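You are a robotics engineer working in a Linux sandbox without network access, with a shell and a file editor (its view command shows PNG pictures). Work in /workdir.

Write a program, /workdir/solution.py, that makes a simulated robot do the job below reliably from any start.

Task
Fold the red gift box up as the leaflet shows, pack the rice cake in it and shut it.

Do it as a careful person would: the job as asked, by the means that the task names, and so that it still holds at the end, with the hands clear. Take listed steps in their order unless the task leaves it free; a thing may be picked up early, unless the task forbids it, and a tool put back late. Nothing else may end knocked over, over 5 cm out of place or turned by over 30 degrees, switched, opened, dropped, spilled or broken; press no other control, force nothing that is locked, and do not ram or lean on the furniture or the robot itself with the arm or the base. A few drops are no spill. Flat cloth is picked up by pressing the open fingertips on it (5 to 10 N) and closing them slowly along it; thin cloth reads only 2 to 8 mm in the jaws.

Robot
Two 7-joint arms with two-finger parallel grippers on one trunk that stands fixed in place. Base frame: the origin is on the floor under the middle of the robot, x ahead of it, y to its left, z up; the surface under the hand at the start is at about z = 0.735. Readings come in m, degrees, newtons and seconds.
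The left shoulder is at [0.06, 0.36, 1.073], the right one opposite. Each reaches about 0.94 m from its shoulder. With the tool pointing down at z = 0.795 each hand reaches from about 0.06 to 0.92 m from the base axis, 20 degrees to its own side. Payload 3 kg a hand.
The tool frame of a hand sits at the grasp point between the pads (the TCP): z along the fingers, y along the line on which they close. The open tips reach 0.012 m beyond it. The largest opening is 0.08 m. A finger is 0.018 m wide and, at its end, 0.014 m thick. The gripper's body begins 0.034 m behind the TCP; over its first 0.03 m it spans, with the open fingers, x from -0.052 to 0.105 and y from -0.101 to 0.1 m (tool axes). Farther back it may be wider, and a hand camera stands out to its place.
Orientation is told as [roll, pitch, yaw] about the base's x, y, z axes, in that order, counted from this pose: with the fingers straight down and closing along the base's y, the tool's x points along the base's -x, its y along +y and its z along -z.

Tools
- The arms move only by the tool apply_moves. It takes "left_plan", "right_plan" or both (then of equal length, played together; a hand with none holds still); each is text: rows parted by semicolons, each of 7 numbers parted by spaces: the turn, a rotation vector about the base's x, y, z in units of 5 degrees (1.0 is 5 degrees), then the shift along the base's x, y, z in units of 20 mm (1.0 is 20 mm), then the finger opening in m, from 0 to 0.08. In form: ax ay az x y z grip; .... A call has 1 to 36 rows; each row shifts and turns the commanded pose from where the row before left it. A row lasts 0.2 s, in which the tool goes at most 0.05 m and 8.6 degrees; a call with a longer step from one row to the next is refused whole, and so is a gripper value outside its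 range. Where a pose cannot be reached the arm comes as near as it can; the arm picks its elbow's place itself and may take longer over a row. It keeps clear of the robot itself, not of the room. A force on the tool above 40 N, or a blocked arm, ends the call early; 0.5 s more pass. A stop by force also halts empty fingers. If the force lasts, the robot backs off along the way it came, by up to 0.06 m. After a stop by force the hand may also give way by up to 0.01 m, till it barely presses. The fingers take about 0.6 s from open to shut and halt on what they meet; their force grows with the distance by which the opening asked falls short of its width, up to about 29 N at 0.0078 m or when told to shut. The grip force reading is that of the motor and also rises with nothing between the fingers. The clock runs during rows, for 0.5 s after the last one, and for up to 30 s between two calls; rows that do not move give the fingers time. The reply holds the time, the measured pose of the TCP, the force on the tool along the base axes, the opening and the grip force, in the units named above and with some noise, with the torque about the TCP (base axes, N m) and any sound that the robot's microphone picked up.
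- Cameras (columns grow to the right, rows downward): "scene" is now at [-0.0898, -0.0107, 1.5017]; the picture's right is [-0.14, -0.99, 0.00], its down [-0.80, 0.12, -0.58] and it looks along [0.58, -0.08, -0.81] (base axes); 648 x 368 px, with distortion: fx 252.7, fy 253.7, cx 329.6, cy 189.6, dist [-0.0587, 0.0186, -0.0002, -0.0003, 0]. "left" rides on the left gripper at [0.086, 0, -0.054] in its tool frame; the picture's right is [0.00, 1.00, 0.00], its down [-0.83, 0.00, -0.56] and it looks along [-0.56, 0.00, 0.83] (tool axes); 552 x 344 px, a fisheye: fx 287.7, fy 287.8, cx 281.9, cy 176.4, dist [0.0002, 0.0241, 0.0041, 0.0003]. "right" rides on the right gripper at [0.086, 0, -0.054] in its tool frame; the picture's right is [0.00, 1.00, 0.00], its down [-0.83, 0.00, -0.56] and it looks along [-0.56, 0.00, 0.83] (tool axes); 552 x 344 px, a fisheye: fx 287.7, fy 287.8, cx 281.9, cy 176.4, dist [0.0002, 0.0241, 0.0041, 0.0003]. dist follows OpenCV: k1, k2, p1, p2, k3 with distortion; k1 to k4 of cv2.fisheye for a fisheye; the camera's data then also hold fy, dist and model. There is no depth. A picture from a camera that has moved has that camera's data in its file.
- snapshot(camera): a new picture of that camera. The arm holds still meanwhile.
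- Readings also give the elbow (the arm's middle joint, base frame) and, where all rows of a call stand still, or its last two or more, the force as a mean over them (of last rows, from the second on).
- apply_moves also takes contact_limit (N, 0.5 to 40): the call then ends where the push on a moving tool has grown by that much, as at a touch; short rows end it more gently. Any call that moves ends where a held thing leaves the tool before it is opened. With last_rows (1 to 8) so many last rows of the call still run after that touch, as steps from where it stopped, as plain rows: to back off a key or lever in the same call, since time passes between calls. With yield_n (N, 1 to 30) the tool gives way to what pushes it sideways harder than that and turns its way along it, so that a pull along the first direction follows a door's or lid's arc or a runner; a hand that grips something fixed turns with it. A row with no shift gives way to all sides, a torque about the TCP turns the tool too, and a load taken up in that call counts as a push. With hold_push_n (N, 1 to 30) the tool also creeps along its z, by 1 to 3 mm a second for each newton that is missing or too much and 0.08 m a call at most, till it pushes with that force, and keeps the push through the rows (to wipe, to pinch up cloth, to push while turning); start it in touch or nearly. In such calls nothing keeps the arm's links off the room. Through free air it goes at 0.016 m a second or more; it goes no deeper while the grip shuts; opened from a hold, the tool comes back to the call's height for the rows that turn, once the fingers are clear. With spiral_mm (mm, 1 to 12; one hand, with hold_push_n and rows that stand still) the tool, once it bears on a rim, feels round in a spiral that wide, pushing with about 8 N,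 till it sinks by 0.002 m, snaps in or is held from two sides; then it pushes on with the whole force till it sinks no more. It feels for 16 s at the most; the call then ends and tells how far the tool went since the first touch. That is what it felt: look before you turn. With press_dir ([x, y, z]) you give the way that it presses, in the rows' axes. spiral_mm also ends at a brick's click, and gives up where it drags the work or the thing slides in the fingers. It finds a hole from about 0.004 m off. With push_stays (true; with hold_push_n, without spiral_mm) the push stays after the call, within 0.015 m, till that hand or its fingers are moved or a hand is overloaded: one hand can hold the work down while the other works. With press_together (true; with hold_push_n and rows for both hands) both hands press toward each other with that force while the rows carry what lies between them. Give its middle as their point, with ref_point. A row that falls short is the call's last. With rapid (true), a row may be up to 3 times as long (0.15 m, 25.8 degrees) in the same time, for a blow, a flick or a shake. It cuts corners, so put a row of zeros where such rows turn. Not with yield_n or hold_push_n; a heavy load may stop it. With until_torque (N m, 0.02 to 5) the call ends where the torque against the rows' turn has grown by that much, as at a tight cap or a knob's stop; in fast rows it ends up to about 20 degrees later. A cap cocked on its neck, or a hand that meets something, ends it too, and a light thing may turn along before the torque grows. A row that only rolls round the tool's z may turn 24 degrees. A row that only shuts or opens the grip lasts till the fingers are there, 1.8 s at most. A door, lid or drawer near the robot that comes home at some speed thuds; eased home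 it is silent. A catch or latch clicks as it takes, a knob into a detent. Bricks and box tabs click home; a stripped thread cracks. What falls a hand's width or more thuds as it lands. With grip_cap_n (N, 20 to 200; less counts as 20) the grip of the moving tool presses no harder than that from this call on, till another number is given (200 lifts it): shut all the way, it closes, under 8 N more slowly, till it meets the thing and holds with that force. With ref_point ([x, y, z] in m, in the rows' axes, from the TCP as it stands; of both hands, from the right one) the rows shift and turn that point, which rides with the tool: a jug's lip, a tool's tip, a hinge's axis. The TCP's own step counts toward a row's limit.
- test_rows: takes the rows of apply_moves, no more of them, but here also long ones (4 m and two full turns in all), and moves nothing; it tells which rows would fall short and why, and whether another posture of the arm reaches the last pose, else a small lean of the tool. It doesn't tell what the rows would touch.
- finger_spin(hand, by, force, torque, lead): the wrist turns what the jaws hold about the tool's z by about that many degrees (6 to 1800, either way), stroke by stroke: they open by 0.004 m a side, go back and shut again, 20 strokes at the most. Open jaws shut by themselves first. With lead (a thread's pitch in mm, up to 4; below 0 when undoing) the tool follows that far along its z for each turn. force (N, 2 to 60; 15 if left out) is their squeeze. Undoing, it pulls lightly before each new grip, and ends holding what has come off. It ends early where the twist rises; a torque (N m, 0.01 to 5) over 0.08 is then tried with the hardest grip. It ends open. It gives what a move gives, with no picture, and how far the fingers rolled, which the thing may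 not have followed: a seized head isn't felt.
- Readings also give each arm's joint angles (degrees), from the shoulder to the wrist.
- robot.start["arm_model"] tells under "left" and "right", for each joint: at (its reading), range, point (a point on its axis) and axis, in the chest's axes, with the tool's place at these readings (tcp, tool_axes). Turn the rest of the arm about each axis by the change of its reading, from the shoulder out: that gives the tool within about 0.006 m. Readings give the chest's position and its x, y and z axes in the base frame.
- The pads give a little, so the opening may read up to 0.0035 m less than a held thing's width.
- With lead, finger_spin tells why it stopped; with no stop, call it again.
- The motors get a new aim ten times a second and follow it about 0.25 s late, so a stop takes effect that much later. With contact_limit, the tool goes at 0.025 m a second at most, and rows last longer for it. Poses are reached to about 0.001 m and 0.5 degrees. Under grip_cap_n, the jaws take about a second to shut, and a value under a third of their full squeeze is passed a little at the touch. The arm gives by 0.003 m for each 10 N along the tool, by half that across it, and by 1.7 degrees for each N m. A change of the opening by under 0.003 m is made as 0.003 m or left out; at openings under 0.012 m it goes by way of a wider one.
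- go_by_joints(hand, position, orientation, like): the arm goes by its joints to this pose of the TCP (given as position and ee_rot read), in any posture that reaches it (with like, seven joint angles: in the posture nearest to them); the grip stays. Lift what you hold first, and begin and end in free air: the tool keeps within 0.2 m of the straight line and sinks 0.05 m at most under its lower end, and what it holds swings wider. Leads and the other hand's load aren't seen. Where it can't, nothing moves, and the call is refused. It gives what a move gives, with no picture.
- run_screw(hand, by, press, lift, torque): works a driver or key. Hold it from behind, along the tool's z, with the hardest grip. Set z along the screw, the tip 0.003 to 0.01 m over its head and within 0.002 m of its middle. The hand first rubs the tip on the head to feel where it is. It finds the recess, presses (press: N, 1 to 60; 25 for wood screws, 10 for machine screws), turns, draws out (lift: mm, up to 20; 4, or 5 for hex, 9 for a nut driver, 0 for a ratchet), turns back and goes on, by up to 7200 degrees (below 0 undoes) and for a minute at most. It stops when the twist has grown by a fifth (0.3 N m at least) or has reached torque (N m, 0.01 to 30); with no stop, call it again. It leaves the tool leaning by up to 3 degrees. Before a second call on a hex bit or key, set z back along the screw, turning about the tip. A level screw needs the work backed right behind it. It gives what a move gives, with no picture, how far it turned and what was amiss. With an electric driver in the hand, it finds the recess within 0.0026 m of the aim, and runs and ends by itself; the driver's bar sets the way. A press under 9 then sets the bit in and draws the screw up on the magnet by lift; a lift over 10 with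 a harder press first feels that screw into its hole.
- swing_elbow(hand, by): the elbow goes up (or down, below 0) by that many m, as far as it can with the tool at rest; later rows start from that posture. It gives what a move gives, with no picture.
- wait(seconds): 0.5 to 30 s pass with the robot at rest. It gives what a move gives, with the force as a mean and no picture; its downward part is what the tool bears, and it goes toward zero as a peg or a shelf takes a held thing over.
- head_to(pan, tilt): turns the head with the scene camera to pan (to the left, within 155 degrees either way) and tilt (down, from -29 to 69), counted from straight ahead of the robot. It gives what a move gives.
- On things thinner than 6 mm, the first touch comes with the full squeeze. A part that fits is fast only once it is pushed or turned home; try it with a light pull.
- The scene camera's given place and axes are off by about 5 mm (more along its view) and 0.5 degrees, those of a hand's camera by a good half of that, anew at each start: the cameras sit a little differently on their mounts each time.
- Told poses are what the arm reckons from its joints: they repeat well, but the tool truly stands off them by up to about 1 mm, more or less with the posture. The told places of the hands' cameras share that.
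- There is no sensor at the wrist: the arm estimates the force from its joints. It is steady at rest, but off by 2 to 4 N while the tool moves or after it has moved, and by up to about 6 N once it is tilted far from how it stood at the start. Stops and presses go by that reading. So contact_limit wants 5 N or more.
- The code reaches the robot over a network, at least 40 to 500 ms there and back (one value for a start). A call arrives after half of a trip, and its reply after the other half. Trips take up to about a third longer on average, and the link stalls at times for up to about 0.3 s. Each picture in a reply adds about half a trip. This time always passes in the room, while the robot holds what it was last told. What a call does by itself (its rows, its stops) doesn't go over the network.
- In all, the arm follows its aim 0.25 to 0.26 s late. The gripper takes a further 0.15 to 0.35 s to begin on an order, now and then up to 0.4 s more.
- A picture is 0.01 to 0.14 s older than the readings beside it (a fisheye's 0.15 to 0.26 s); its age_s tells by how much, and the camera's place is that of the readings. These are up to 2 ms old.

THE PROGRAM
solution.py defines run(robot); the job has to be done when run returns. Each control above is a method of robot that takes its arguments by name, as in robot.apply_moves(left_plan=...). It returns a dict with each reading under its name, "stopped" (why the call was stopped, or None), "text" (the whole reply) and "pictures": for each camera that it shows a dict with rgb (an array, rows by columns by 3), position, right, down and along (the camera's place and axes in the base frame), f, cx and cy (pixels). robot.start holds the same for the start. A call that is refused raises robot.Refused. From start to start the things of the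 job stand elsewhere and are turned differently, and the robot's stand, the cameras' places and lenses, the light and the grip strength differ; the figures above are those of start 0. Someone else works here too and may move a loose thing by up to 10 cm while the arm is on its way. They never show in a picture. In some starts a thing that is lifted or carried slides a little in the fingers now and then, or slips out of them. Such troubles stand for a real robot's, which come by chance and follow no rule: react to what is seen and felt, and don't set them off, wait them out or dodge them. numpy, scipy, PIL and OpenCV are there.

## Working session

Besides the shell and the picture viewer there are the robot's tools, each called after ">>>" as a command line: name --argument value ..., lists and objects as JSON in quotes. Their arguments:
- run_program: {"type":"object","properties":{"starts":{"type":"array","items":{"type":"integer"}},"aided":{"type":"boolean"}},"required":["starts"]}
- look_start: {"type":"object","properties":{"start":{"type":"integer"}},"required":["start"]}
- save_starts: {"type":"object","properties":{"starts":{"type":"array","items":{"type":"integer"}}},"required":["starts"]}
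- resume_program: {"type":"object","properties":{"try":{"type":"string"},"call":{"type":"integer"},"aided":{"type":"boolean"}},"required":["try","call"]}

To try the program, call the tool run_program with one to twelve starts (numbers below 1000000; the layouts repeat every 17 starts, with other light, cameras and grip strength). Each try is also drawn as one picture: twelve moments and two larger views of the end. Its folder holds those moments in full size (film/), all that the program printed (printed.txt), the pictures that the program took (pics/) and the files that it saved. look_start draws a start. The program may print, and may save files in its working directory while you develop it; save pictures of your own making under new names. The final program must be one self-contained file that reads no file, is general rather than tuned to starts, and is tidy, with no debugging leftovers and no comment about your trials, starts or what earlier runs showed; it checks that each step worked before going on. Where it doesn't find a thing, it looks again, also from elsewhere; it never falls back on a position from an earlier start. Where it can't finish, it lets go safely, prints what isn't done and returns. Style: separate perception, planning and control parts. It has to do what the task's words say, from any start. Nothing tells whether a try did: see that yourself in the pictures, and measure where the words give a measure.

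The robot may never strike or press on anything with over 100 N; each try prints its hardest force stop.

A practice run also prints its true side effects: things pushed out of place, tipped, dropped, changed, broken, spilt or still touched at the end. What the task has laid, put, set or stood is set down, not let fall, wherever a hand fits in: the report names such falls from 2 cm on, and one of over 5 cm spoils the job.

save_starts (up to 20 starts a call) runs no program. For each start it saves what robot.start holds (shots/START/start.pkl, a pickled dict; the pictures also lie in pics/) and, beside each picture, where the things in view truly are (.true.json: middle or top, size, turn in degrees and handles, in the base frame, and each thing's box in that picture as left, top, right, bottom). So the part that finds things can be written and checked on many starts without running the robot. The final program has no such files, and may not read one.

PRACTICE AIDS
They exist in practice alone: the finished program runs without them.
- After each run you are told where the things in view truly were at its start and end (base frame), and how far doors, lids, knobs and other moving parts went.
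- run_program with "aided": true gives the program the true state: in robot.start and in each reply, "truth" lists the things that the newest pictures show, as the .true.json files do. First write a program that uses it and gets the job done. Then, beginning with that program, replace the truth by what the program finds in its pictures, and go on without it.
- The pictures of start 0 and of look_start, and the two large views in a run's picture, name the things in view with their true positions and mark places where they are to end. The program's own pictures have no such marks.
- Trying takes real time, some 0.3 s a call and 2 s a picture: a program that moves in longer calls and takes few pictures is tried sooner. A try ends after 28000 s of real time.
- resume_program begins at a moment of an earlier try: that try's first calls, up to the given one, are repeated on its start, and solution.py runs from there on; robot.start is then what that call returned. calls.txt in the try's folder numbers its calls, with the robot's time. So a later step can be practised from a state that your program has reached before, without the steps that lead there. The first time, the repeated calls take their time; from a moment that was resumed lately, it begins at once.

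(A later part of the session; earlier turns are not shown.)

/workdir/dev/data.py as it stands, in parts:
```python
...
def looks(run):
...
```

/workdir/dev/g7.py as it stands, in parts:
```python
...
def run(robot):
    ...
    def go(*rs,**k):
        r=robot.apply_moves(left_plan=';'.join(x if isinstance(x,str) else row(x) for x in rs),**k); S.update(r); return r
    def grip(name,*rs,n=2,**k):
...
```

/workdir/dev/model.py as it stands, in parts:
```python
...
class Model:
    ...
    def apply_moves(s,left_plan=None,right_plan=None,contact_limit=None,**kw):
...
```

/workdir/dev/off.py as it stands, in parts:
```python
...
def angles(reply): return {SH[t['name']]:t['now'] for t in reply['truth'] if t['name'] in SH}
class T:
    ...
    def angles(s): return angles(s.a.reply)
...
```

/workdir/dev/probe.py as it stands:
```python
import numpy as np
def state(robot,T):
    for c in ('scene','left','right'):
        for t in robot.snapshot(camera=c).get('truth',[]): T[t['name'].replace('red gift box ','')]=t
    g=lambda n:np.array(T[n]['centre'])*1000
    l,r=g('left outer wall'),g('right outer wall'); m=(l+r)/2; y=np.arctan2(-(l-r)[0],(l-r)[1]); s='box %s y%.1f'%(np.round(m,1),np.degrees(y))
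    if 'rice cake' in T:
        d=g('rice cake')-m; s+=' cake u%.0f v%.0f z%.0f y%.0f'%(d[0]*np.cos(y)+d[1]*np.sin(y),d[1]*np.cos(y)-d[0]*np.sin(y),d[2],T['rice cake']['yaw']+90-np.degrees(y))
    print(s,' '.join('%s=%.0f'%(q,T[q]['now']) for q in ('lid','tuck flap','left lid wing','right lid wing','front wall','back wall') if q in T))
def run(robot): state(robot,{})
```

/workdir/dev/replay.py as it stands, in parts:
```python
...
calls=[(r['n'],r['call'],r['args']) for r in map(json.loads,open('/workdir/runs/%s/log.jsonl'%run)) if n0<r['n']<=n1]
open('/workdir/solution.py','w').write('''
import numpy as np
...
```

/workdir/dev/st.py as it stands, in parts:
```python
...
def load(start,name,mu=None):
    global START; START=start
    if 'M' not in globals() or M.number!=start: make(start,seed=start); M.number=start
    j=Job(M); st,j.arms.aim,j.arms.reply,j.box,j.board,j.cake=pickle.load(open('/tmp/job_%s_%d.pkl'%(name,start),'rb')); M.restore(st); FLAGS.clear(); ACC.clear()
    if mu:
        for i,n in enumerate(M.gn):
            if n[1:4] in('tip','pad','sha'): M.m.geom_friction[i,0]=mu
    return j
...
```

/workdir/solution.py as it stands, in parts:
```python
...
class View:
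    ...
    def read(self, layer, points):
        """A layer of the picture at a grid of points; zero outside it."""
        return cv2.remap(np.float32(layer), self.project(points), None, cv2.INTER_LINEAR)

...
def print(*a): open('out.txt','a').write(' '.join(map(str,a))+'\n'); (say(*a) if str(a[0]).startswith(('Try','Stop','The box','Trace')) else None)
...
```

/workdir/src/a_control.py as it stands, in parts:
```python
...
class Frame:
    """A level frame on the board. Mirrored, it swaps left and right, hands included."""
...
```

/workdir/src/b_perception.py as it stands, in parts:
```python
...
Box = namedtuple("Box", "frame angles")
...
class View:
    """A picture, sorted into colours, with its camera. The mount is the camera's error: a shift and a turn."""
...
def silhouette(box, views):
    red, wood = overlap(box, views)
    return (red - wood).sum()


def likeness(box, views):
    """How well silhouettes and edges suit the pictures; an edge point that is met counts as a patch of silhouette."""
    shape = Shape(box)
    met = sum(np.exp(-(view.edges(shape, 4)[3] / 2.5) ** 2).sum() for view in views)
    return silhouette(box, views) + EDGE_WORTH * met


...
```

```bash
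cd /workdir; python3 - <<'EOF'
import json,glob,re
for d in sorted(glob.glob('/workdir/runs/065_*')+glob.glob('/workdir/runs/066_*')+glob.glob('/workdir/runs/053_*')):
    try: o=open(d+'/out.txt').read()
    except: continue
    L={r['n']:r for r in map(json.loads,open(d+'/log.jsonl'))}
    for m in re.finditer(r'^(\d+) take_ridge',o,re.M):
        n=int(m.group(1)); s=''
        for k in range(n-4,n+1):
            r=L.get(k)
            if r and r['call']=='apply_moves' and 'left_plan' in r['args']:
                s+=' | %d/%s z%.0f g%.1f/%.0f F%s'%(len(r['args']['left_plan'].split(';')),(re.findall(r'row (\d+)',r['stopped'] or '') or ['-'])[0],r['left_position'][2]*1000-744,r['left_finger_gap']*1000,r['left_grip_force'],[round(x) for x in r['left_force']])
        print(d[-12:],s)
EOF
cat > /tmp/mk.py <<'EOF'
import json
a=[r for r in map(json.loads,open('/workdir/runs/065_start316/log.jsonl')) if r['n']==242][0]['args']
print(a['left_plan'].replace(';','\n'))
s=open('/workdir/dev/probe.py').read().replace('def run(robot): state(robot,{})','def run(robot):\n    T={}; state(robot,T); robot.apply_moves(**%r); state(robot,T)'%a)
open('/workdir/solution.py','w').write(s)
EOF
python3 /tmp/mk.py
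```

```text
053_start204  | 36/- z96 g44.3/1 F[0, 3, 4] | 25/8 z88 g31.9/8 F[5, 0, 1] | 21/- z122 g31.1/0 F[0, 0, -1]
053_start206  | 36/- z97 g44.2/1 F[-4, 0, 1] | 25/7 z89 g31.6/2 F[-1, 2, 0] | 25/13 z80 g30.7/0 F[0, 3, 0] | 16/- z122 g30.7/0 F[3, 2, -1]
053_start209  | 36/36 z96 g43.3/2 F[0, 1, 1] | 28/9 z84 g31.8/4 F[0, 0, 3] | 22/8 z82 g30.7/1 F[1, 0, 1] | 17/- z123 g30.7/0 F[1, -1, 1]
053_start210  | 36/- z96 g44.4/0 F[-3, 2, 3] | 25/8 z88 g32.0/4 F[1, 2, 1] | 21/7 z82 g30.0/0 F[0, 2, 2] | 17/- z123 g32.0/0 F[0, 2, -1]
053_start211  | 36/- z96 g44.1/1 F[-5, -2, 3] | 26/21 z74 g30.4/0 F[-3, 1, 3] | 11/- z123 g30.8/0 F[-3, 0, 0]
053_start213  | 36/- z97 g44.3/1 F[-2, -1, 3] | 26/11 z84 g31.0/0 F[0, 1, 2] | 19/- z123 g31.0/0 F[0, 0, -2]
053_start215  | 36/- z96 g44.0/1 F[-3, -2, 2] | 25/25 z119 g31.4/0 F[-1, -2, 0] | 3/- z123 g31.4/0 F[-1, -2, 1]
053_start217  | 36/- z95 g44.1/0 F[-3, 0, 0] | 25/6 z85 g31.9/3 F[-2, -1, 2] | 24/3 z86 g30.9/3 F[-1, 0, 1] | 26/- z122 g30.0/0 F[-1, 0, -2]
053_start218  | 36/- z96 g44.4/1 F[-2, 1, 1] | 25/7 z87 g32.5/3 F[0, 0, 2] | 25/3 z88 g29.3/4 F[1, 0, 2] | 27/- z123 g31.0/0 F[2, 1, 0]
065_start307  | 36/- z97 g43.9/1 F[-5, -2, 1] | 25/9 z89 g31.0/5 F[-1, 0, 2] | 20/- z122 g29.5/0 F[-1, 0, -1]
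065_start309  | 36/- z96 g44.1/0 F[-2, 1, 2] | 25/13 z82 g30.9/1 F[0, 2, 2] | 16/- z122 g30.9/0 F[0, 1, 0]
065_start310  | 36/- z97 g44.1/1 F[-3, -1, 2] | 25/14 z82 g29.7/0 F[-4, 0, 0] | 16/- z122 g32.2/0 F[-1, -1, 0]
065_start311  | 36/- z96 g44.2/0 F[-2, 0, 4] | 25/7 z87 g31.6/3 F[-1, 1, 2] | 25/12 z82 g30.7/0 F[0, 2, 1] | 17/- z123 g30.7/0 F[0, 1, -1]
065_start312  | 36/- z97 g44.1/1 F[-1, -1, 3] | 25/13 z81 g31.1/0 F[2, 1, 1] | 16/- z123 g31.1/0 F[1, 1, 0]
065_start313  | 36/- z96 g44.1/0 F[-2, -1, 2] | 26/16 z79 g30.7/0 F[-1, 1, 1] | 14/- z123 g30.7/0 F[-1, 1, 0]
065_start314  | 36/- z98 g44.2/1 F[-4, 2, 2] | 26/17 z78 g31.4/1 F[-3, 2, 2] | 14/- z123 g31.4/0 F[-2, 1, 1]
065_start315  | 36/- z97 g44.0/0 F[-4, 2, 3] | 25/12 z83 g31.0/0 F[0, 1, 3] | 18/- z123 g31.0/0 F[0, 1, 0]
065_start316  | 36/- z97 g44.0/1 F[-1, 1, 1] | 25/25 z124 g31.5/1 F[0, 2, 1] | 3/- z124 g31.5/0 F[-1, 1, 1]
065_start316  | 36/- z92 g35.4/20 F[2, 6, 14] | 15/15 z123 g30.6/0 F[0, 1, -2] | 3/- z123 g30.6/0 F[0, 1, -1]
065_start317  | 36/- z97 g44.7/2 F[-1, 0, 4] | 26/7 z88 g33.2/4 F[2, -1, 3] | 22/12 z79 g30.9/0 F[-1, 0, 2] | 16/- z123 g30.7/0 F[0, 0, 0]
065_start321  | 36/- z96 g44.2/1 F[0, -2, 1] | 25/13 z80 g31.1/0 F[-1, 0, 0] | 16/- z123 g30.8/0 F[-1, 0, -2]
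066_start316  | 36/- z96 g44.0/1 F[-2, 0, 2] | 25/14 z80 g31.2/1 F[0, 1, 0] | 16/- z122 g31.0/0 F[0, 0, -1]
0.35433 -0.24114 -0.55042 0.00430 -2.01912 -0.45327 0.00000
0.35405 -0.22484 -0.55746 0.00430 -2.01912 -0.45327 0.00000
0.35377 -0.20833 -0.56403 0.00430 -2.01912 -0.45327 0.00000
0.35348 -0.19164 -0.57010 0.00430 -2.01912 -0.45327 0.00000
0.35318 -0.17477 -0.57569 0.00430 -2.01912 -0.45327 0.00000
0.35287 -0.15775 -0.58077 0.00430 -2.01912 -0.45327 0.00000
-0.00000 0.00000 -0.00000 0.00000 0.00000 -0.48000 0.00000
0.00000 -0.00000 0.00000 0.00000 0.00000 -0.48000 0.00000
0.00000 -0.00000 0.00000 0.00000 0.00000 -0.48000 0.00000
0.00000 0.00000 0.00000 0.00000 0.00000 -0.48000 0.00000
0.00000 0.00000 0.00000 0.00000 0.00000 -0.48000 0.00000
-0.00000 0.00000 -0.00000 0.00000 0.00000 -0.15000 0.00000
0.00000 -0.00000 0.00000 0.00000 0.00000 -0.15000 0.00000
0.00000 -0.00000 0.00000 0.00000 0.00000 -0.15000 0.00000
0.00000 0.00000 0.00000 0.00000 0.00000 -0.15000 0.00000
0.00000 0.00000 0.00000 0.00000 0.00000 0.00000 0.00000
0.00000 0.00000 0.00000 0.00000 0.00000 0.00000 0.00000
-0.00000 0.00000 -0.00000 0.00000 0.00000 0.83333 0.00000
0.00000 -0.00000 0.00000 0.00000 0.00000 0.83333 0.00000
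0.00000 -0.00000 0.00000 0.00000 0.00000 0.83333 0.00000
```

>>> resume_program --try "065_start316" --call 235 --aided true

```text
start 316: the program ran to its end; ended at 422 s after 7 calls; force stops 0; side effects: none; picture: runs/072_start316/film.png
truly, at the start (base frame, m): red gift box middle [0.385, -0.126, 0.745], turned -89.0 degrees; rice cake middle [0.511, 0.109, 0.765], turned -166.0 degrees; red gift box inside top [0.389, -0.126, 0.747], turned -89.0 degrees; red gift box right inner wall middle [0.39, -0.319, 0.745], turned to -0.0 degrees (shut 90.0, open 0.0); red gift box right lid wing middle [0.538, -0.23, 0.745], turned to 0.0 degrees (shut 90.0, open 0.0); red gift box right back ear middle [0.462, -0.239, 0.745], turned to 0.0 degrees (shut 90.0, open 0.0); red gift box right wall top middle [0.389, -0.287, 0.745], turned to -0.0 degrees (shut 90.0, open 0.0); red gift box left lid wing middle [0.532, -0.014, 0.745], turned to 0.0 degrees (shut 90.0, open 0.0); red gift box right outer wall middle [0.388, -0.254, 0.745], turned to 0.0 degrees (shut 90.0, open 0.0); red gift box left back ear middle [0.456, -0.009, 0.745], turned to 0.0 degrees (shut 90.0, open 0.0); red gift box left inner wall middle [0.38, 0.067, 0.745], turned to -0.0 degrees (shut 90.0, open 0.0); red gift box left wall top middle [0.381, 0.035, 0.745], turned to -0.0 degrees (shut 90.0, open 0.0); red gift box left outer wall middle [0.382, 0.002, 0.745], turned to 0.0 degrees (shut 90.0, open 0.0); gift box leaflet middle [0.748, -0.117, 0.877], turned -89.0 degrees; red gift box right front ear middle [0.313, -0.243, 0.745], turned to -0.0 degrees (shut 90.0, open 0.0); red gift box lid middle [0.535, -0.122, 0.745], turned to -0.0 degrees (shut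 90.0, open 0.0)
truly, at the end (base frame, m): red gift box middle [0.476, -0.15, 0.745], turned -84.0 degrees; red gift box lid middle [0.477, -0.15, 0.81], turned to 82.1 degrees (shut 90.0, open 0.0); red gift box tuck flap middle [0.433, -0.155, 0.79], turned to 96.4 degrees (shut 90.0, open 0.0); red gift box front wall middle [0.429, -0.155, 0.775], turned to 89.5 degrees (shut 90.0, open 0.0); red gift box back wall middle [0.522, -0.145, 0.775], turned to 90.1 degrees (shut 90.0, open 0.0); red gift box left wall top middle [0.465, -0.055, 0.805], turned to 84.4 degrees (shut 90.0, open 0.0); red gift box left lid wing middle [0.465, -0.063, 0.789], turned to 88.7 degrees (shut 90.0, open 0.0); red gift box right wall top middle [0.486, -0.245, 0.805], turned to 82.8 degrees (shut 90.0, open 0.0); red gift box right lid wing middle [0.485, -0.237, 0.789], turned to 88.7 degrees (shut 90.0, open 0.0); red gift box left inner wall middle [0.466, -0.059, 0.776], turned to 94.8 degrees (shut 90.0, open 0.0); red gift box left front ear middle [0.439, -0.058, 0.774], turned to 89.4 degrees (shut 90.0, open 0.0); red gift box left outer wall middle [0.465, -0.052, 0.775], turned to 89.5 degrees (shut 90.0, open 0.0); red gift box right outer wall middle [0.486, -0.248, 0.775], turned to 89.6 degrees (shut 90.0, open 0.0); gift box work board middle [0.57, -0.121, 0.739], turned -88.0 degrees; gift box leaflet middle [0.749, -0.117, 0.877], turned -88.0 degrees
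truly, parts that move: red gift box right inner wall turns from 90 (shut) to 0 (open) degrees: -0 at the start, -0 to -0 on the way, -0 at the end; red gift box right lid wing turns from 90 (shut) to 0 (open) degrees: 0 at the start, 0 to 88.7 on the way, 88.7 at the end; red gift box right back ear turns from 90 (shut) to 0 (open) degrees: 0 at the start, 0 to 0 on the way, 0 at the end; red gift box right wall top turns from 90 (shut) to 0 (open) degrees: -0 at the start, -0 to 82.8 on the way, 82.8 at the end; red gift box left lid wing turns from 90 (shut) to 0 (open) degrees: 0 at the start, 0 to 88.7 on the way, 88.7 at the end; red gift box right outer wall turns from 90 (shut) to 0 (open) degrees: 0 at the start, 0 to 89.6 on the way, 89.6 at the end; red gift box left back ear turns from 90 (shut) to 0 (open) degrees: 0 at the start, 0 to 0 on the way, 0 at the end; red gift box left inner wall turns from 90 (shut) to 0 (open) degrees: -0 at the start, -0 to 94.8 on the way, 94.8 at the end
box [ 475.5 -150.   775. ] y6.1 lid=65 tuck flap=104 left lid wing=88 right lid wing=88 front wall=90 back wall=89
box [ 475.5 -150.   775. ] y6.1 lid=82 tuck flap=96 left lid wing=89 right lid wing=89 front wall=90 back wall=90
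```

```bash
cd /workdir; cat > /tmp/mk.py <<'EOF'
import json
a=[r for r in map(json.loads,open('/workdir/runs/065_start316/log.jsonl')) if r['n']==242][0]['args']['left_plan'].split(';')
s=open('/workdir/dev/probe.py').read().replace('def run(robot): state(robot,{})','''def run(robot):
    T={}
    for p in %r:
        r=robot.apply_moves(left_plan=';'.join(p)); print(r['left_position'],r['left_force'],r['left_finger_gap']); state(robot,T)
'''%[a[:17],a[17:]])
open('/workdir/solution.py','w').write(s)
EOF
python3 /tmp/mk.py
```

```text
(no output)
```

>>> resume_program --try "065_start316" --call 235 --aided true

```text
start 316: the program ran to its end; ended at 422 s after 8 calls; force stops 0; side effects: none; picture: runs/073_start316/film.png
truly, at the start (base frame, m): red gift box middle [0.385, -0.126, 0.745], turned -89.0 degrees; rice cake middle [0.511, 0.109, 0.765], turned -166.0 degrees; red gift box inside top [0.389, -0.126, 0.747], turned -89.0 degrees; red gift box right inner wall middle [0.39, -0.319, 0.745], turned to -0.0 degrees (shut 90.0, open 0.0); red gift box right lid wing middle [0.538, -0.23, 0.745], turned to 0.0 degrees (shut 90.0, open 0.0); red gift box right back ear middle [0.462, -0.239, 0.745], turned to 0.0 degrees (shut 90.0, open 0.0); red gift box right wall top middle [0.389, -0.287, 0.745], turned to -0.0 degrees (shut 90.0, open 0.0); red gift box left lid wing middle [0.532, -0.014, 0.745], turned to 0.0 degrees (shut 90.0, open 0.0); red gift box right outer wall middle [0.388, -0.254, 0.745], turned to 0.0 degrees (shut 90.0, open 0.0); red gift box left back ear middle [0.456, -0.009, 0.745], turned to 0.0 degrees (shut 90.0, open 0.0); red gift box left inner wall middle [0.38, 0.067, 0.745], turned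 to -0.0 degrees (shut 90.0, open 0.0); red gift box left wall top middle [0.381, 0.035, 0.745], turned to -0.0 degrees (shut 90.0, open 0.0); red gift box left outer wall middle [0.382, 0.002, 0.745], turned to 0.0 degrees (shut 90.0, open 0.0); gift box leaflet middle [0.748, -0.117, 0.877], turned -89.0 degrees; red gift box right front ear middle [0.313, -0.243, 0.745], turned to -0.0 degrees (shut 90.0, open 0.0); red gift box lid middle [0.535, -0.122, 0.745], turned to -0.0 degrees (shut 90.0, open 0.0)
truly, at the end (base frame, m): red gift box middle [0.476, -0.15, 0.745], turned -84.0 degrees; red gift box lid middle [0.477, -0.149, 0.803], turned to 91.4 degrees (shut 90.0, open 0.0); red gift box tuck flap middle [0.433, -0.154, 0.776], turned to 88.1 degrees (shut 90.0, open 0.0); red gift box front wall middle [0.429, -0.155, 0.775], turned to 89.5 degrees (shut 90.0, open 0.0); red gift box back wall middle [0.522, -0.145, 0.775], turned to 90.2 degrees (shut 90.0, open 0.0); red gift box left wall top middle [0.466, -0.055, 0.805], turned to 84.4 degrees (shut 90.0, open 0.0); red gift box right wall top middle [0.486, -0.244, 0.805], turned to 82.8 degrees (shut 90.0, open 0.0); red gift box left lid wing middle [0.469, -0.062, 0.782], turned to 88.9 degrees (shut 90.0, open 0.0); red gift box left inner wall middle [0.466, -0.059, 0.776], turned to 94.8 degrees (shut 90.0, open 0.0); red gift box left front ear middle [0.439, -0.058, 0.774], turned to 89.4 degrees (shut 90.0, open 0.0); red gift box right inner wall middle [0.486, -0.24, 0.777], turned to 96.5 degrees (shut 90.0, open 0.0); red gift box left outer wall middle [0.465, -0.052, 0.775], turned to 89.5 degrees (shut 90.0, open 0.0); red gift box right outer wall middle [0.487, -0.248, 0.775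], turned to 89.6 degrees (shut 90.0, open 0.0); gift box work board middle [0.57, -0.121, 0.739], turned -88.0 degrees; gift box leaflet middle [0.749, -0.117, 0.877], turned -88.0 degrees
truly, parts that move: red gift box right inner wall turns from 90 (shut) to 0 (open) degrees: -0 at the start, -0 to 96.5 on the way, 96.5 at the end; red gift box right lid wing turns from 90 (shut) to 0 (open) degrees: 0 at the start, 0 to 88.9 on the way, 88.9 at the end; red gift box right back ear turns from 90 (shut) to 0 (open) degrees: 0 at the start, 0 to 0 on the way, 0 at the end; red gift box right wall top turns from 90 (shut) to 0 (open) degrees: -0 at the start, -0 to 82.8 on the way, 82.8 at the end; red gift box left lid wing turns from 90 (shut) to 0 (open) degrees: 0 at the start, 0 to 88.9 on the way, 88.9 at the end; red gift box right outer wall turns from 90 (shut) to 0 (open) degrees: 0 at the start, 0 to 89.6 on the way, 89.6 at the end; red gift box left back ear turns from 90 (shut) to 0 (open) degrees: 0 at the start, 0 to 0 on the way, 0 at the end; red gift box left inner wall turns from 90 (shut) to 0 (open) degrees: -0 at the start, -0 to 94.8 on the way, 94.8 at the end
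[0.4595, -0.1486, 0.8183] [-2.5, 0.7, 3.1] 0.0
box [ 476. -150.  775.] y6.4 lid=92 tuck flap=88 left lid wing=89 right lid wing=89 front wall=90 back wall=90
[0.4607, -0.1481, 0.8674] [-0.3, 0.5, -0.3] 0.0
box [ 476. -150.  775.] y6.4 lid=91 tuck flap=88 left lid wing=89 right lid wing=89 front wall=90 back wall=90
```

```bash
cd /workdir; ls runs/072_start316/film runs/072_start316; cat runs/072_start316/calls.txt | tail -9; grep -n "def lid_is_down" -A26 src/b_perception.py; grep -n "def locate_box" -A62 src/b_perception.py
```

```text
runs/072_start316:
calls.txt
film
film.png
pics
printed.txt
solution.py

runs/072_start316/film:
00_415s.png
01_415s.png
02_417s.png
03_417s.png
04_417s.png
05_417s.png
06_422s.png
07_422s.png
08_422s.png
09_422s.png
10_422s.png
11_422s.png
234 414.6 s apply_moves
235 416.6 s apply_moves
236 416.7 s snapshot
237 416.8 s snapshot
238 416.9 s snapshot
239 421.7 s apply_moves
240 421.8 s snapshot
241 421.9 s snapshot
242 422.0 s snapshot
466:def lid_is_down(box, views):
467-    """Whether the gold print on the lid shows in the box's mouth."""
468-    mouth = level_grid(box.frame, np.arange(-38, 20, 2), np.arange(-76, 77, 2), WALL + CARD)
469-    return np.median([view.read(view.wood, mouth).mean() for view in views]) > 0.17
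470-
471-
472-class Eyes:
473-    """Takes pictures with all three cameras and keeps the errors of their mounts."""
474-
475-    def __init__(self, arms):
476-        self.arms, self.mounts = arms, {camera: np.zeros(6) for camera in ("scene", *HANDS)}
477-
478-    def views(self):
479-        return [View(self.arms.call("snapshot", camera=camera)["pictures"][camera], mount)
480-                for camera, mount in self.mounts.items()]
481-
482-    def calibrate(self, blank, views):
483-        """Fits the flat blank and the mounts together; None if the pictures do not agree on one place."""
484-        blank, agreeing = fit_box(blank, blank, [8, 8, 3] + [2] * len(CREASES), views, (12, 8, 5, 3, 2.5, 2.5),
485-                                  list(self.mounts.values()))
486-        red, wood = overlap(blank, views)
487-        if agreeing >= 600 and (wood <= 0.15 * red).all():
488-            return blank._replace(angles=FLAT)
489-        for mount in self.mounts.values():
490-            mount[:] = 0
491-        return None
320:def locate_box(guess, views, changed, before, play):
321-    """The box near its expected place, with the changed creases measured anew; None if the pictures do not show it.
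322-
323-    Next to the expected angles, the likeliest are those from before the last step. The play is the doubt of the place.
324-    """
325-    undone = guess._replace(angles={**guess.angles, **{crease: before[crease] for crease in changed}})
326-    clear = [view for view in views if np.linalg.norm(Shape(guess).middle - view.place, axis=1).min() > 50]
327-    doubts = [play, play, play / 2]
328-    doubts += [6 if crease in changed else 3 if 8 < abs(guess.angles[crease]) < 80 else 2 for crease in CREASES]
329-
330-    def merit(measure):
331-        return lambda box: measure(box, clear) - min(unexpected(box, guess), unexpected(box, undone) + 400)
332-
333-    def fitted(box):
334-        return fit_box(box, guess, doubts, views, (10, 6, 4, 2.5))[0]
335-    rough = search_creases(guess, changed, merit(silhouette))
336-    fits = [fitted(guess), fitted(rough)]
337-    for span in (0, 120):
338-        moved = search_creases(search_place(rough, clear, span), changed, merit(silhouette))
339-        fits += [fitted(moved), fitted(moved._replace(angles=undone.angles))]
340-        best = search_creases(max(fits, key=merit(likeness)), changed, merit(likeness))
341-        box, agreeing = fit_box(best, guess, doubts, views, (5, 3.5, 2.5))
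342-        red, wood = overlap(box, clear)
343-        if agreeing >= 25 and np.median(wood / (red + 500)) < 0.3:
344-            return box
345-    return None
346-
347-
348-def level_grid(frame, us, vs, z):
349-    return frame.to_base(np.stack(np.meshgrid(us, vs, [z], indexing="ij"), -1)[:, :, 0])
350-
351-
352-def plan_view(views, layer, frame, us, vs, z):
353-    """The share of the pictures that show a colour at each point of a level grid."""
354-    grid = level_grid(frame, us, vs, z)
355-    return (sum(view.read(getattr(view, layer), grid) for view in views)
356-            / (sum(view.read(view.red | view.wood | view.green, grid) for view in views) + 0.01))
357-
358-
359-GROUND = Frame((0, 0, TABLE_TOP + BOARD), 0)
360-GROUND_GRID = np.arange(100, 1100, 5.0), np.arange(-700, 700, 5.0)
361-
362-
363-def find_blank(views):
364-    """Matches the flat blank's outline, turned every way, with the red on the table."""
365-    red = plan_view(views, "red", GROUND, *GROUND_GRID, CARD)
366-    matches = []
367-    for yaw in range(-90, 91, 5):
368-        pattern = np.zeros((111, 111), np.float32)
369-        for panel in PANELS.values():
370-            corners = np.array(panel.outline) @ turn("z", yaw)[:2, :2].T / 5 + 55
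371-            cv2.fillPoly(pattern, [np.int32(corners[:, ::-1].round())], 1)
372-        weights = 2 * pattern - cv2.dilate(pattern, np.ones((9, 9)))
373-        _, match, _, (column, row) = cv2.minMaxLoc(cv2.matchTemplate(red, weights, cv2.TM_CCORR))
374-        matches.append((match / pattern.sum(), GROUND_GRID[0][row + 55], GROUND_GRID[1][column + 55], yaw))
375-    match, x, y, yaw = max(matches)
376-    return Box(GROUND.moved(x, y, yaw=yaw), FLAT) if match > 0.5 else None
377-
378-
379-BOARD_HALF = np.array([310.0, 275.0])
380-
381-
382-def find_board(views, blank):
```

```bash
cd /workdir; cat > /tmp/mk.py <<'EOF'
import json
a=[r for r in map(json.loads,open('/workdir/runs/065_start316/log.jsonl')) if r['n']==242][0]['args']['left_plan'].split(';')
up=lambda mm:'0 0 0 0 0 %.4f 0'%(mm/20)
down=[up(-50/3)]*3
tests=[a[:17]+[up(2)]*6+[up(38/2)]*2, [up(-38/4)]*4+a[11:17]+a[17:]]
s=open('/workdir/dev/probe.py').read().replace('def run(robot): state(robot,{})','''def run(robot):
    T={}
    for p in %r:
        r=robot.apply_moves(left_plan=';'.join(p)); print(r['time_s'],r['left_position'],r['left_force'],r['left_finger_gap']); state(robot,T)
'''%tests)
open('/workdir/solution.py','w').write(s)
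EOF
python3 /tmp/mk.py
```

```text
(no output)
```

>>> resume_program --try "065_start316" --call 235 --aided true

```text
start 316: the program ran to its end; ended at 426 s after 8 calls; force stops 0; side effects: none; picture: runs/074_start316/film.png
truly, at the start (base frame, m): red gift box middle [0.385, -0.126, 0.745], turned -89.0 degrees; rice cake middle [0.511, 0.109, 0.765], turned -166.0 degrees; red gift box inside top [0.389, -0.126, 0.747], turned -89.0 degrees; red gift box right inner wall middle [0.39, -0.319, 0.745], turned to -0.0 degrees (shut 90.0, open 0.0); red gift box right lid wing middle [0.538, -0.23, 0.745], turned to 0.0 degrees (shut 90.0, open 0.0); red gift box right back ear middle [0.462, -0.239, 0.745], turned to 0.0 degrees (shut 90.0, open 0.0); red gift box right wall top middle [0.389, -0.287, 0.745], turned to -0.0 degrees (shut 90.0, open 0.0); red gift box left lid wing middle [0.532, -0.014, 0.745], turned to 0.0 degrees (shut 90.0, open 0.0); red gift box right outer wall middle [0.388, -0.254, 0.745], turned to 0.0 degrees (shut 90.0, open 0.0); red gift box left back ear middle [0.456, -0.009, 0.745], turned to 0.0 degrees (shut 90.0, open 0.0); red gift box left inner wall middle [0.38, 0.067, 0.745], turned to -0.0 degrees (shut 90.0, open 0.0); red gift box left wall top middle [0.381, 0.035, 0.745], turned to -0.0 degrees (shut 90.0, open 0.0); red gift box left outer wall middle [0.382, 0.002, 0.745], turned to 0.0 degrees (shut 90.0, open 0.0); gift box leaflet middle [0.748, -0.117, 0.877], turned -89.0 degrees; red gift box right front ear middle [0.313, -0.243, 0.745], turned to -0.0 degrees (shut 90.0, open 0.0); red gift box lid middle [0.535, -0.122, 0.745], turned to -0.0 degrees (shut 90.0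, open 0.0)
truly, at the end (base frame, m): red gift box middle [0.476, -0.149, 0.745], turned -84.0 degrees; red gift box lid middle [0.477, -0.149, 0.803], turned to 91.4 degrees (shut 90.0, open 0.0); red gift box tuck flap middle [0.433, -0.154, 0.775], turned to 88.1 degrees (shut 90.0, open 0.0); red gift box front wall middle [0.43, -0.155, 0.775], turned to 89.5 degrees (shut 90.0, open 0.0); red gift box back wall middle [0.522, -0.144, 0.775], turned to 90.5 degrees (shut 90.0, open 0.0); red gift box left wall top middle [0.466, -0.055, 0.805], turned to 84.4 degrees (shut 90.0, open 0.0); red gift box right wall top middle [0.486, -0.244, 0.805], turned to 82.8 degrees (shut 90.0, open 0.0); red gift box left lid wing middle [0.469, -0.062, 0.782], turned to 88.9 degrees (shut 90.0, open 0.0); red gift box left inner wall middle [0.466, -0.059, 0.776], turned to 94.8 degrees (shut 90.0, open 0.0); red gift box right inner wall middle [0.486, -0.24, 0.777], turned to 96.5 degrees (shut 90.0, open 0.0); red gift box left front ear middle [0.439, -0.058, 0.774], turned to 89.4 degrees (shut 90.0, open 0.0); red gift box left outer wall middle [0.465, -0.052, 0.775], turned to 89.5 degrees (shut 90.0, open 0.0); red gift box right outer wall middle [0.487, -0.247, 0.775], turned to 89.6 degrees (shut 90.0, open 0.0); gift box work board middle [0.57, -0.121, 0.739], turned -88.0 degrees; gift box leaflet middle [0.749, -0.117, 0.877], turned -88.0 degrees
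truly, parts that move: red gift box right inner wall turns from 90 (shut) to 0 (open) degrees: -0 at the start, -0 to 96.5 on the way, 96.5 at the end; red gift box right lid wing turns from 90 (shut) to 0 (open) degrees: 0 at the start, 0 to 88.9 on the way, 88.9 at the end; red gift box right back ear turns from 90 (shut) to 0 (open) degrees: 0 at the start, 0 to 0 on the way, 0 at the end; red gift box right wall top turns from 90 (shut) to 0 (open) degrees: -0 at the start, -0 to 82.8 on the way, 82.8 at the end; red gift box left lid wing turns from 90 (shut) to 0 (open) degrees: 0 at the start, 0 to 88.9 on the way, 88.9 at the end; red gift box right outer wall turns from 90 (shut) to 0 (open) degrees: 0 at the start, 0 to 89.6 on the way, 89.6 at the end; red gift box left back ear turns from 90 (shut) to 0 (open) degrees: 0 at the start, 0 to 0 on the way, 0 at the end; red gift box left inner wall turns from 90 (shut) to 0 (open) degrees: -0 at the start, -0 to 94.8 on the way, 94.8 at the end
422.2 [0.4601, -0.1478, 0.8667] [0.3, 1.6, 0.5] 0.0
box [ 476.  -149.5  775. ] y6.4 lid=88 tuck flap=92 left lid wing=89 right lid wing=89 front wall=90 back wall=90
425.9 [0.4604, -0.1483, 0.8675] [-1.6, 1.4, -1.8] 0.0
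box [ 476.  -149.5  775. ] y6.4 lid=91 tuck flap=88 left lid wing=89 right lid wing=89 front wall=90 back wall=90
```

```bash
cd /workdir; grep -n "def silhouette" -A62 src/b_perception.py | cut -d- -f2- | sed -n 1,75p; ls dev | tr '\n' ' '; sed -n 1,40p dev/relook.py 2>/dev/null
```

```text
250:def silhouette(box, views):
    red, wood = overlap(box, views)
    return (red - wood).sum()


def likeness(box, views):
    """How well silhouettes and edges suit the pictures; an edge point that is met counts as a patch of silhouette."""
    shape = Shape(box)
    met = sum(np.exp(-(view.edges(shape, 4)[3] / 2.5) ** 2).sum() for view in views)
    return silhouette(box, views) + EDGE_WORTH * met


def unexpected(box, guess):
    """What speaks against a box that differs from the one expected, in square mm of silhouette."""
    swept = sum(cv2.contourArea(np.float32(PANELS[crease].outline)) * abs(box.angles[crease] - guess.angles[crease])
                for crease in CREASES)
    return swept / 200 + 20 * np.linalg.norm(box.frame.origin - guess.frame.origin)


def search_creases(box, creases, score):
    for crease in creases:
        angles = [angle for angle in box.angles[crease] + np.arange(-96, 97, 6) if -70 <= angle <= 135]
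        box = max((box._replace(angles={**box.angles, crease: angle}) for angle in angles), key=score)
    return box


def search_place(box, views, span):
    """The place within a span of the expected one that suits the silhouettes best."""
    def score(move):
        return silhouette(box._replace(frame=box.frame.moved(move[0], move[1], yaw=move[2])), views)
    grid = np.arange(-span, span + 1, 30)
    u, v, yaw = climb(score, max(((u, v, 0) for u in grid for v in grid), key=score), (12, 12, 8), 3)
    return box._replace(frame=box.frame.moved(u, v, yaw=yaw))


def fit_box(box, guess, doubts, views, reaches, mounts=()):
    """Moves the box, its creases and the given camera mounts so that its edges lie where the pictures show them.

    The doubts tell how far u, v, yaw and each crease may be from the guess. Also gives how many edge points agree.
    """
    doubt = np.array([*doubts] + [3, 3, 3, 0.006, 0.006, 0.006] * len(mounts))
    change = np.concatenate([guess.frame.from_base(box.frame.origin)[:2], [box.frame.yaw - guess.frame.yaw],
                             [box.angles[crease] - guess.angles[crease] for crease in CREASES], *mounts])
    for reach in reaches:
        shape, rates, errors, crowds = Shape(box), [], [], []
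        pivots, axes = np.array(shape.creases).transpose(1, 0, 2)
        for view in views:
            chosen, points, across, offset, noise = view.edges(shape, reach)
            spin = np.cross(points - box.frame.origin, across)[:, 2:]
            folds = (np.cross(points[:, None] - pivots, across[:, None]) * axes).sum(2) * RIM.moved_by[chosen]
            camera = -np.hstack([across @ view.told.T, np.cross(points - view.place, across) @ view.told.T])
            columns = [across @ guess.frame.axes[:, :2], np.radians(spin), np.radians(folds)]
            columns += [camera * (view.mount is mount) for mount in mounts]
            rates.append(np.hstack(columns) / noise[:, None])
            errors.append(offset / noise)
            crowds.append(np.bincount(RIM.edge[chosen])[RIM.edge[chosen]])
        rates, errors, step = np.vstack(rates), np.concatenate(errors), np.zeros(len(change))
        worth = 1 / (1 + np.concatenate(crowds) / 3)  # the points of one edge err together
        for _ in range(4):
            weighted = rates.T * worth / (1 + ((errors - rates @ step) / (0.55 * reach)) ** 2) ** 2
            trust = 1 / (doubt ** 2 + (change + step) ** 2 / 10)
            step = np.linalg.solve(weighted @ rates + np.diag(trust), weighted @ errors - trust * change)
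        change += step
a.png a_control_old2.py a_control_old3.py a_control_old4.py b.png b.sh build.py c_plan_old.py c_plan_old2.py c_plan_old3.py c_plan_old4.py c_plan_old5.py data.py e10.py e11.py e12.py e13.py e14.py e15.py e2.py e3.py e4.py e5.py e6.py e7.py e8.py e9.py ed.py g1.py g2.py g3.py g4.py g5.py g6.py g7.py g8.py go.py job.py k1.py k2.py kin.py kin2.py kinrobot.py l7.py lg.py lg2.py lg3.py lib.py log.jsonl lt.py m1.png m2.png model.py mont.py o1.py o1.txt o2.py o2.txt off.py p1.py p2.py p_lid.py pic.py probe.py r1.py r10.py r11.py r12.py r13.py r2.py r3.py r4.py r5.py r6.py r7.py r8.py r9.py reach.py real.py rect.py replay.py s1.py spy.py src_bak1 src_bak2 src_bak3 src_bak4 st.py sw1.py sync.py t.sh t1.py t2.py t3.py t4.py v1.py v2.py v3.py v4.py v5.py v6.py v7.py v8.py v9.py w1.py w2.py w3.py w4.py w5.py w6.py wrap.py x.py x1.py x10.py x11.py x12.py x2.py x3.py x4.py x5.py x6.py x7.py x8.py x9.py y.py z.png zone.py 
```

```bash
cd /workdir; grep -l "looks.jsonl" dev/*.py; cat dev/lib.py | head -40; cat dev/data.py | head -50
```

```text
dev/spy.py
dev/v7.py
import numpy as np, cv2, json
from scipy.spatial.transform import Rotation as Rot
np.set_printoptions(precision=1,suppress=True,linewidth=200)
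R0=np.diag([-1.,1,-1])
def mat(rpy): return Rot.from_euler('xyz',rpy,degrees=True).as_matrix()@R0
def rx(a): return Rot.from_euler('x',a,degrees=True).as_matrix()
def ry(a): return Rot.from_euler('y',a,degrees=True).as_matrix()
def rz(a): return Rot.from_euler('z',a,degrees=True).as_matrix()
SH={'front wall':'F','back wall':'B','lid':'Lid','tuck flap':'T','left front ear':'lfe','left back ear':'lbe','right front ear':'rfe','right back ear':'rbe','left outer wall':'lo','right outer wall':'ro','left wall top':'lt','right wall top':'rt','left inner wall':'li','right inner wall':'ri','left lid wing':'lw','right lid wing':'rw'}
class X:
    """poses in the box frame, mm; z=0 on the board"""
    def __init__(s,robot,O=None,yaw=None):
        s.r=robot; s.st=dict(robot.start); s.n=0
        if O is None:
            b=[t for t in s.st['truth'] if t['name']=='red gift box'][0]
            O=b['centre'][:2]; yaw=b['yaw']+90
        s.O=np.array([O[0],O[1],0.744]); s.B=rz(yaw)
        s.g={h:round(s.st[h+'_finger_gap'],3) for h in('left','right')}
        s.cmd={h:s.meas(h) for h in ('left','right')}
    def meas(s,h): return (s.B.T@(np.array(s.st[h+'_position'])-s.O)*1000, s.B.T@mat(s.st[h+'_ee_rot']))
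    def truth(s):
        o=[]
        for t in s.st.get('truth',[]):
            n=t['name'].replace('red gift box ','')
            if n in SH:
                if abs(t['now'])>0.4: o.append(('%s=%.'+str(s.dec)+'f')%(SH[n],t['now']))
            elif n=='red gift box': o.append('box%s y%.0f t%s'%(s.B.T@(np.array(t['centre'])-s.O)*1000,t['yaw'],t['tilt']))
        return ' '.join(sorted(o))
    def rep(s,tag,hs):
        open('log.jsonl','a').write(json.dumps({'n':s.n,'tag':tag,**{k:v for k,v in s.st.items() if k not in('pictures','arm_model')}},default=lambda a:a.tolist())+'\n')
        o='%d %s t=%.1f'%(s.n,tag,s.st['time_s'])
        for h in hs:
            p,R=s.meas(h)
            e=np.degrees(Rot.from_matrix(R@s.cmd[h][1].T).magnitude())
            o+=' | %s p%s e%s r%.1f F%s g%.1f/%.0f'%(h[0],p,p-s.cmd[h][0],e,s.B.T@np.array(s.st[h+'_force']),s.st[h+'_finger_gap']*1000,s.st[h+'_grip_force'])
            if s.joints: o+=' q%s'%np.round(s.st[h+'_joint angles']).astype(int)
        if s.st.get('stopped'): o+=' STOP '+str(s.st['stopped'])[:260]
        for l in s.st['text'].split('\n'):
            k=l.split(':')[0]
            if not(k.startswith(('left_','right_','chest','head','time_s','stopped','stops so')) or 'allow a turn' in k): o+=' <<'+l[:200]+'>>'
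"""looks(run) -> list of (n, {camera: picture}, truth Box)"""
import json,glob
def picture(f):
    p=json.load(open(f[:-4]+'.json')); p['rgb']=cv2.imread(f)[...,::-1]; p['file']=f; return p
def truth_box(th):
    b=th['red gift box']; return Box(Frame((b['centre'][0]*1000,b['centre'][1]*1000,744),b['yaw']+90),{c:th.get('red gift box '+c,{'now':0})['now'] for c in CREASES})
def looks(run):
    files=sorted(f for f in glob.glob(run+'/pics/*.png') if '/000_' not in f); th={}; out=[]; prev=None; k=0
    for r in map(json.loads,open(run+'/log.jsonl')):
        for t in r.get('truth',[]): th[t['name']]=t
        if r['call']=='snapshot' and k<len(files):
            f=files[k]; k+=1
            if prev!='snapshot': out.append([r['n'],{},None,None])
            out[-1][1][f[:-4].split('_')[-1]]=picture(f); out[-1][2]=truth_box(th); out[-1][3]=dict(th)
        prev=r['call']
    return out
def overlay(view,box,k=1,reach=2.5):
    im=cv2.resize(np.ascontiguousarray(view.picture['rgb'][...,::-1]),None,fx=k,fy=k,interpolation=cv2.INTER_CUBIC); im=cv2.convertScaleAbs(im,alpha=1.3); s=Shape(box); F=s.faces(view.place)
    for p in view.project(F[~s.hidden(view.place,F,RIM.owner)]): cv2.circle(im,tuple(np.int32((p+.5)*k)),0 if k<2 else 1,(255,255,0),-1)
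    c,P,A,o,n=view.edges(s,reach)
    for p,e in zip(view.project(P+A*o[:,None]),o/n): cv2.circle(im,tuple(np.int32((p+.5)*k)),1,(0,255,0) if abs(e)<1.5 else (255,0,255),-1)
    return im
def sheet(ims,cols,name='a'):
    H=max(i.shape[0] for i in ims);W=max(i.shape[1] for i in ims); ims=[cv2.copyMakeBorder(i,0,H-i.shape[0],0,W-i.shape[1],0) for i in ims]; ims+=[ims[0]*0]*(-len(ims)%cols)
    cv2.imwrite('/workdir/dev/%s.png'%name,np.vstack([np.hstack(ims[i:i+cols]) for i in range(0,len(ims),cols)]))
def err(box,true): return np.r_[true.frame.from_base(box.frame.origin)[:2],box.frame.yaw-true.frame.yaw]
```

```bash
cd /workdir; export OMP_NUM_THREADS=1 OPENBLAS_NUM_THREADS=1; cat > dev/q1.py <<'EOF'
"""lid score over its angle at the final looks"""
import sys,json,glob
exec(''.join(open('/workdir/src/'+f).read() for f in ('a_control.py','b_perception.py','c_plan.py')))
def picture(f):
    p=json.load(open(f[:-4]+'.json')); p['rgb']=cv2.imread(f)[...,::-1]; return p
def shots(run):
    files=sorted(f for f in glob.glob(run+'/pics/*.png') if '/000_' not in f); k=0; out={}
    for r in map(json.loads,open(run+'/log.jsonl')):
        if r['call']=='snapshot' and k<len(files): out[r['n']]=files[k]; k+=1
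    return out
def finals(run):
    S=shots(run)
    for r in map(json.loads,open(run+'/looks.jsonl')):
        if r['what']=='box' and r['changed']==['lid'] and r['guess'][1]['lid']==90 and r['got']:
            views=[View(picture(S[r['n']-2+i]),np.array(r['mounts'][c])) for i,c in enumerate(('scene','left','right'))]
            yield r['n'],Box(Frame(*r['got'][0]),r['got'][1]),views
if __name__=='__main__':
  np.set_printoptions(precision=0,suppress=True,linewidth=200)
  A=[46,58,64,70,76,80,84,88,91.5]; print(A)
  for run in sys.argv[1:]:
    for n,box,views in finals(run):
        def at(a): return box._replace(angles={**box.angles,'lid':a,'tuck flap':min(179.5-a,104) if a>55 else 60})
        s=np.array([silhouette(at(a),views) for a in A]); l=np.array([likeness(at(a),views) for a in A])
        print(run[-3:],n,'%.0f'%box.angles['lid'],'sil',s-s.max(),'lik',l-l.max(), A[s.argmax()],A[l.argmax()])
EOF
python3 dev/q1.py runs/065_start3*
```

```text
[46, 58, 64, 70, 76, 80, 84, 88, 91.5]
307 205 92 sil [-656. -285. -174.  -64.  -59.  -48.  -30.  -17.    0.] lik [-3819.  -971.  -808.  -284.  -315.  -370.   -60.   -49.     0.] 91.5 91.5
307 214 92 sil [-694. -312. -185.  -80.  -77.  -59.  -44.  -31.    0.] lik [-3918. -1224.  -945.  -526.  -543.  -398.  -505.  -147.     0.] 91.5 91.5
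309 213 90 sil [-1229.  -538.  -390.  -280.  -199.  -140.   -61.   -21.     0.] lik [-5820. -2297. -2045. -1469. -1119.  -763.  -108.    -4.     0.] 91.5 91.5
309 222 91 sil [-1272.  -556.  -379.  -259.  -186.  -119.   -45.   -22.     0.] lik [-5914. -2294. -2050. -1322. -1012.  -834.  -319.  -119.     0.] 91.5 91.5
310 202 92 sil [-1851.  -708.  -480.  -291.  -155.  -105.   -38.   -19.     0.] lik [-6321. -2617. -2122. -1589.  -812.  -818.  -296.  -157.     0.] 91.5 91.5
310 211 92 sil [-1873.  -713.  -491.  -289.  -181.  -124.   -49.   -31.     0.] lik [-6903. -2972. -2670. -1661. -1357. -1079.  -442.   -55.     0.] 91.5 91.5
311 203 88 sil [-1095.  -376.  -240.  -141.   -50.     0.   -51.   -68.   -58.] lik [-4587. -1484. -1243.  -968.  -313.     0.  -348.  -321.  -326.] 80 80
311 212 91 sil [-1215.  -470.  -331.  -203.  -129.   -82.   -24.    -9.     0.] lik [-5080. -1838. -1608. -1309.  -777.  -585.   -95.   -69.     0.] 91.5 91.5
312 204 92 sil [-1626.  -659.  -436.  -254.  -169.  -117.   -50.   -19.     0.] lik [-6181. -2633. -2309. -1698. -1181. -1026.  -348.   -79.     0.] 91.5 91.5
312 213 92 sil [-1669.  -665.  -490.  -299.  -187.  -121.   -50.   -18.     0.] lik [-6078. -2574. -2303. -1600. -1126. -1015.  -307.  -179.     0.] 91.5 91.5
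313 229 88 sil [-564. -279. -202. -149. -108.  -62.  -30.  -10.    0.] lik [-3957. -1868. -1699. -1236.  -737.  -300.   -77.     0.  -181.] 91.5 88
313 238 87 sil [-635. -288. -232. -164. -108.  -86.  -37.    0.   -8.] lik [-4125. -1755. -1716. -1536.  -901.  -603.  -399.    -2.     0.] 88 91.5
314 204 92 sil [-978. -365. -259. -208. -139.  -92.  -32.  -14.    0.] lik [-3766. -1870. -1682. -1448. -1131.  -892.  -153.  -143.     0.] 91.5 91.5
314 213 90 sil [-961. -378. -280. -190. -149.  -91.  -40.  -19.    0.] lik [-3467. -1390. -1251.  -640.  -444.  -515.     0.   -55.  -681.] 91.5 84
315 212 91 sil [-932. -429. -272. -199. -148.  -99.  -37.  -24.    0.] lik [-4838. -1998. -1722. -1361.  -930.  -695.  -130.   -15.     0.] 91.5 91.5
315 221 92 sil [-883. -376. -223. -164. -127.  -91.  -33.  -25.    0.] lik [-4809. -2046. -1799. -1186. -1046.  -948.  -350.   -72.     0.] 91.5 91.5
316 223 90 sil [   0. -113. -227. -366. -478. -504. -485. -446. -417.] lik [-1667.  -387.  -240.  -329.  -577.  -625.  -429.     0.   -53.] 46 88
316 238 85 sil [-1083.  -160.     0.    -3.   -61.   -94.  -153.  -177.  -158.] lik [-3737.  -713.     0.  -117.   -53.  -111.  -106.  -210.  -321.] 64 64
316 247 84 sil [-1415.  -504.  -319.  -183.  -101.   -55.   -14.   -17.     0.] lik [-5411. -1664. -1406.  -761.  -468.  -168.     0.  -187.  -370.] 91.5 84
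317 207 92 sil [-962. -421. -304. -185. -130. -103.  -38.  -16.    0.] lik [-4643. -1778. -1550. -1189.  -871.  -558.   -31.   -27.     0.] 91.5 91.5
317 216 92 sil [-939. -401. -258. -163. -104.  -71.  -19.   -1.    0.] lik [-4581. -1786. -1620. -1053.  -786.  -506.     0.   -41.  -878.] 91.5 84
321 205 93 sil [-1758.  -648.  -438.  -247.  -159.   -97.   -33.    -9.     0.] lik [-6122. -2433. -2095. -1287. -1171.  -796.  -332.  -222.     0.] 91.5 91.5
321 214 94 sil [-1806.  -657.  -458.  -277.  -160.  -105.   -39.   -27.     0.] lik [-5833. -2393. -2169. -1116.  -965.  -662.    -7.     0. -1010.] 91.5 88
```

```bash
cd /workdir; export OMP_NUM_THREADS=1 OPENBLAS_NUM_THREADS=1; cat dev/x11.py | head -50; ls shots | tr '\n' ' '
```

```text
exec(open('/workdir/dev/off.py').read())
import json
from kin import Arm as K
KL,KR=K('left'),K('right')
def seg(a,b,n=9): return a+(b-a)*np.linspace(0,1,n)[:,None]
def shoulder(q):
    p,R,P,A=KR.fk(np.radians(q)); S=P[1]; d=A[1]*np.sign(A[1][1])
    return np.vstack([seg(S-d*.07,S+d*.07),seg(S+d*.06,S+[0,0,-.15]+d*.01)]),.058
def wrist(q):
    p,R,P,A=KL.fk(q); w=P[4]; top=p-R[:,2]*0.207
    C=[(w,w+A[5]*.08,.052),(w,top,.052),(top-R[:,2]*.01,p-R[:,2]*.14,.046),(top,top-R[:,2]*.03,.046)]
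    return np.vstack([seg(a,b) for a,b,r in C]),np.repeat([r for a,b,r in C],9)
def dist(ql,qr):
    a,ra=wrist(ql); b,rb=shoulder(qr); return (np.linalg.norm(a[:,None]-b[None],axis=2)-ra[:,None]-rb).min()*1000
QL=np.radians([30.3,48.6,49.2,110.7,-79.6,59.3,38.3]); QR=[-44,37.6,44.4,133.1,-31.6,56,25.6]
print('failing',dist(QL,QR))
def trace(name,poses,f,qr):
    q=QL; out=[]
    for p in poses:
        b=f.pose_to_base(p); q,e=KL.ik(b.point/1000,b.axes,q); out.append(dist(q,qr))
    print(name,np.array(out))
f=Frame((367,-230,744),2)
for q1 in (-30,-44,-57):
    qr=[q1]+QR[1:]
    s,a=scoop_arc(BACK,142,52); trace('ease %d'%q1,[front_scoop(-112,40),front_scoop(-112,6),front_scoop(-112,-3)]+s+a+[front_scoop(-130,-2),front_scoop(-130,50)],f,qr)
    s,a=scoop_arc(FRONT,50,132); trace('front',s+a+[front_scoop(-90,66,-32,10)],f,qr)
    trace('new',[front_scoop(-112,40,-12,8),front_scoop(-112,6,-26)]+[front_scoop(*about(BACK,142,180-a,0)[::2],-32,np.interp(a,(4,15,50,90),(0,9,10,18))) for a in steps(600/142,52)]+[front_scoop(-126,-2,-22),front_scoop(-126,50,-12,8)],f,qr)
0 1 10 11 12 13 14 15 16 2 3 4 5 6 7 8 9 
```

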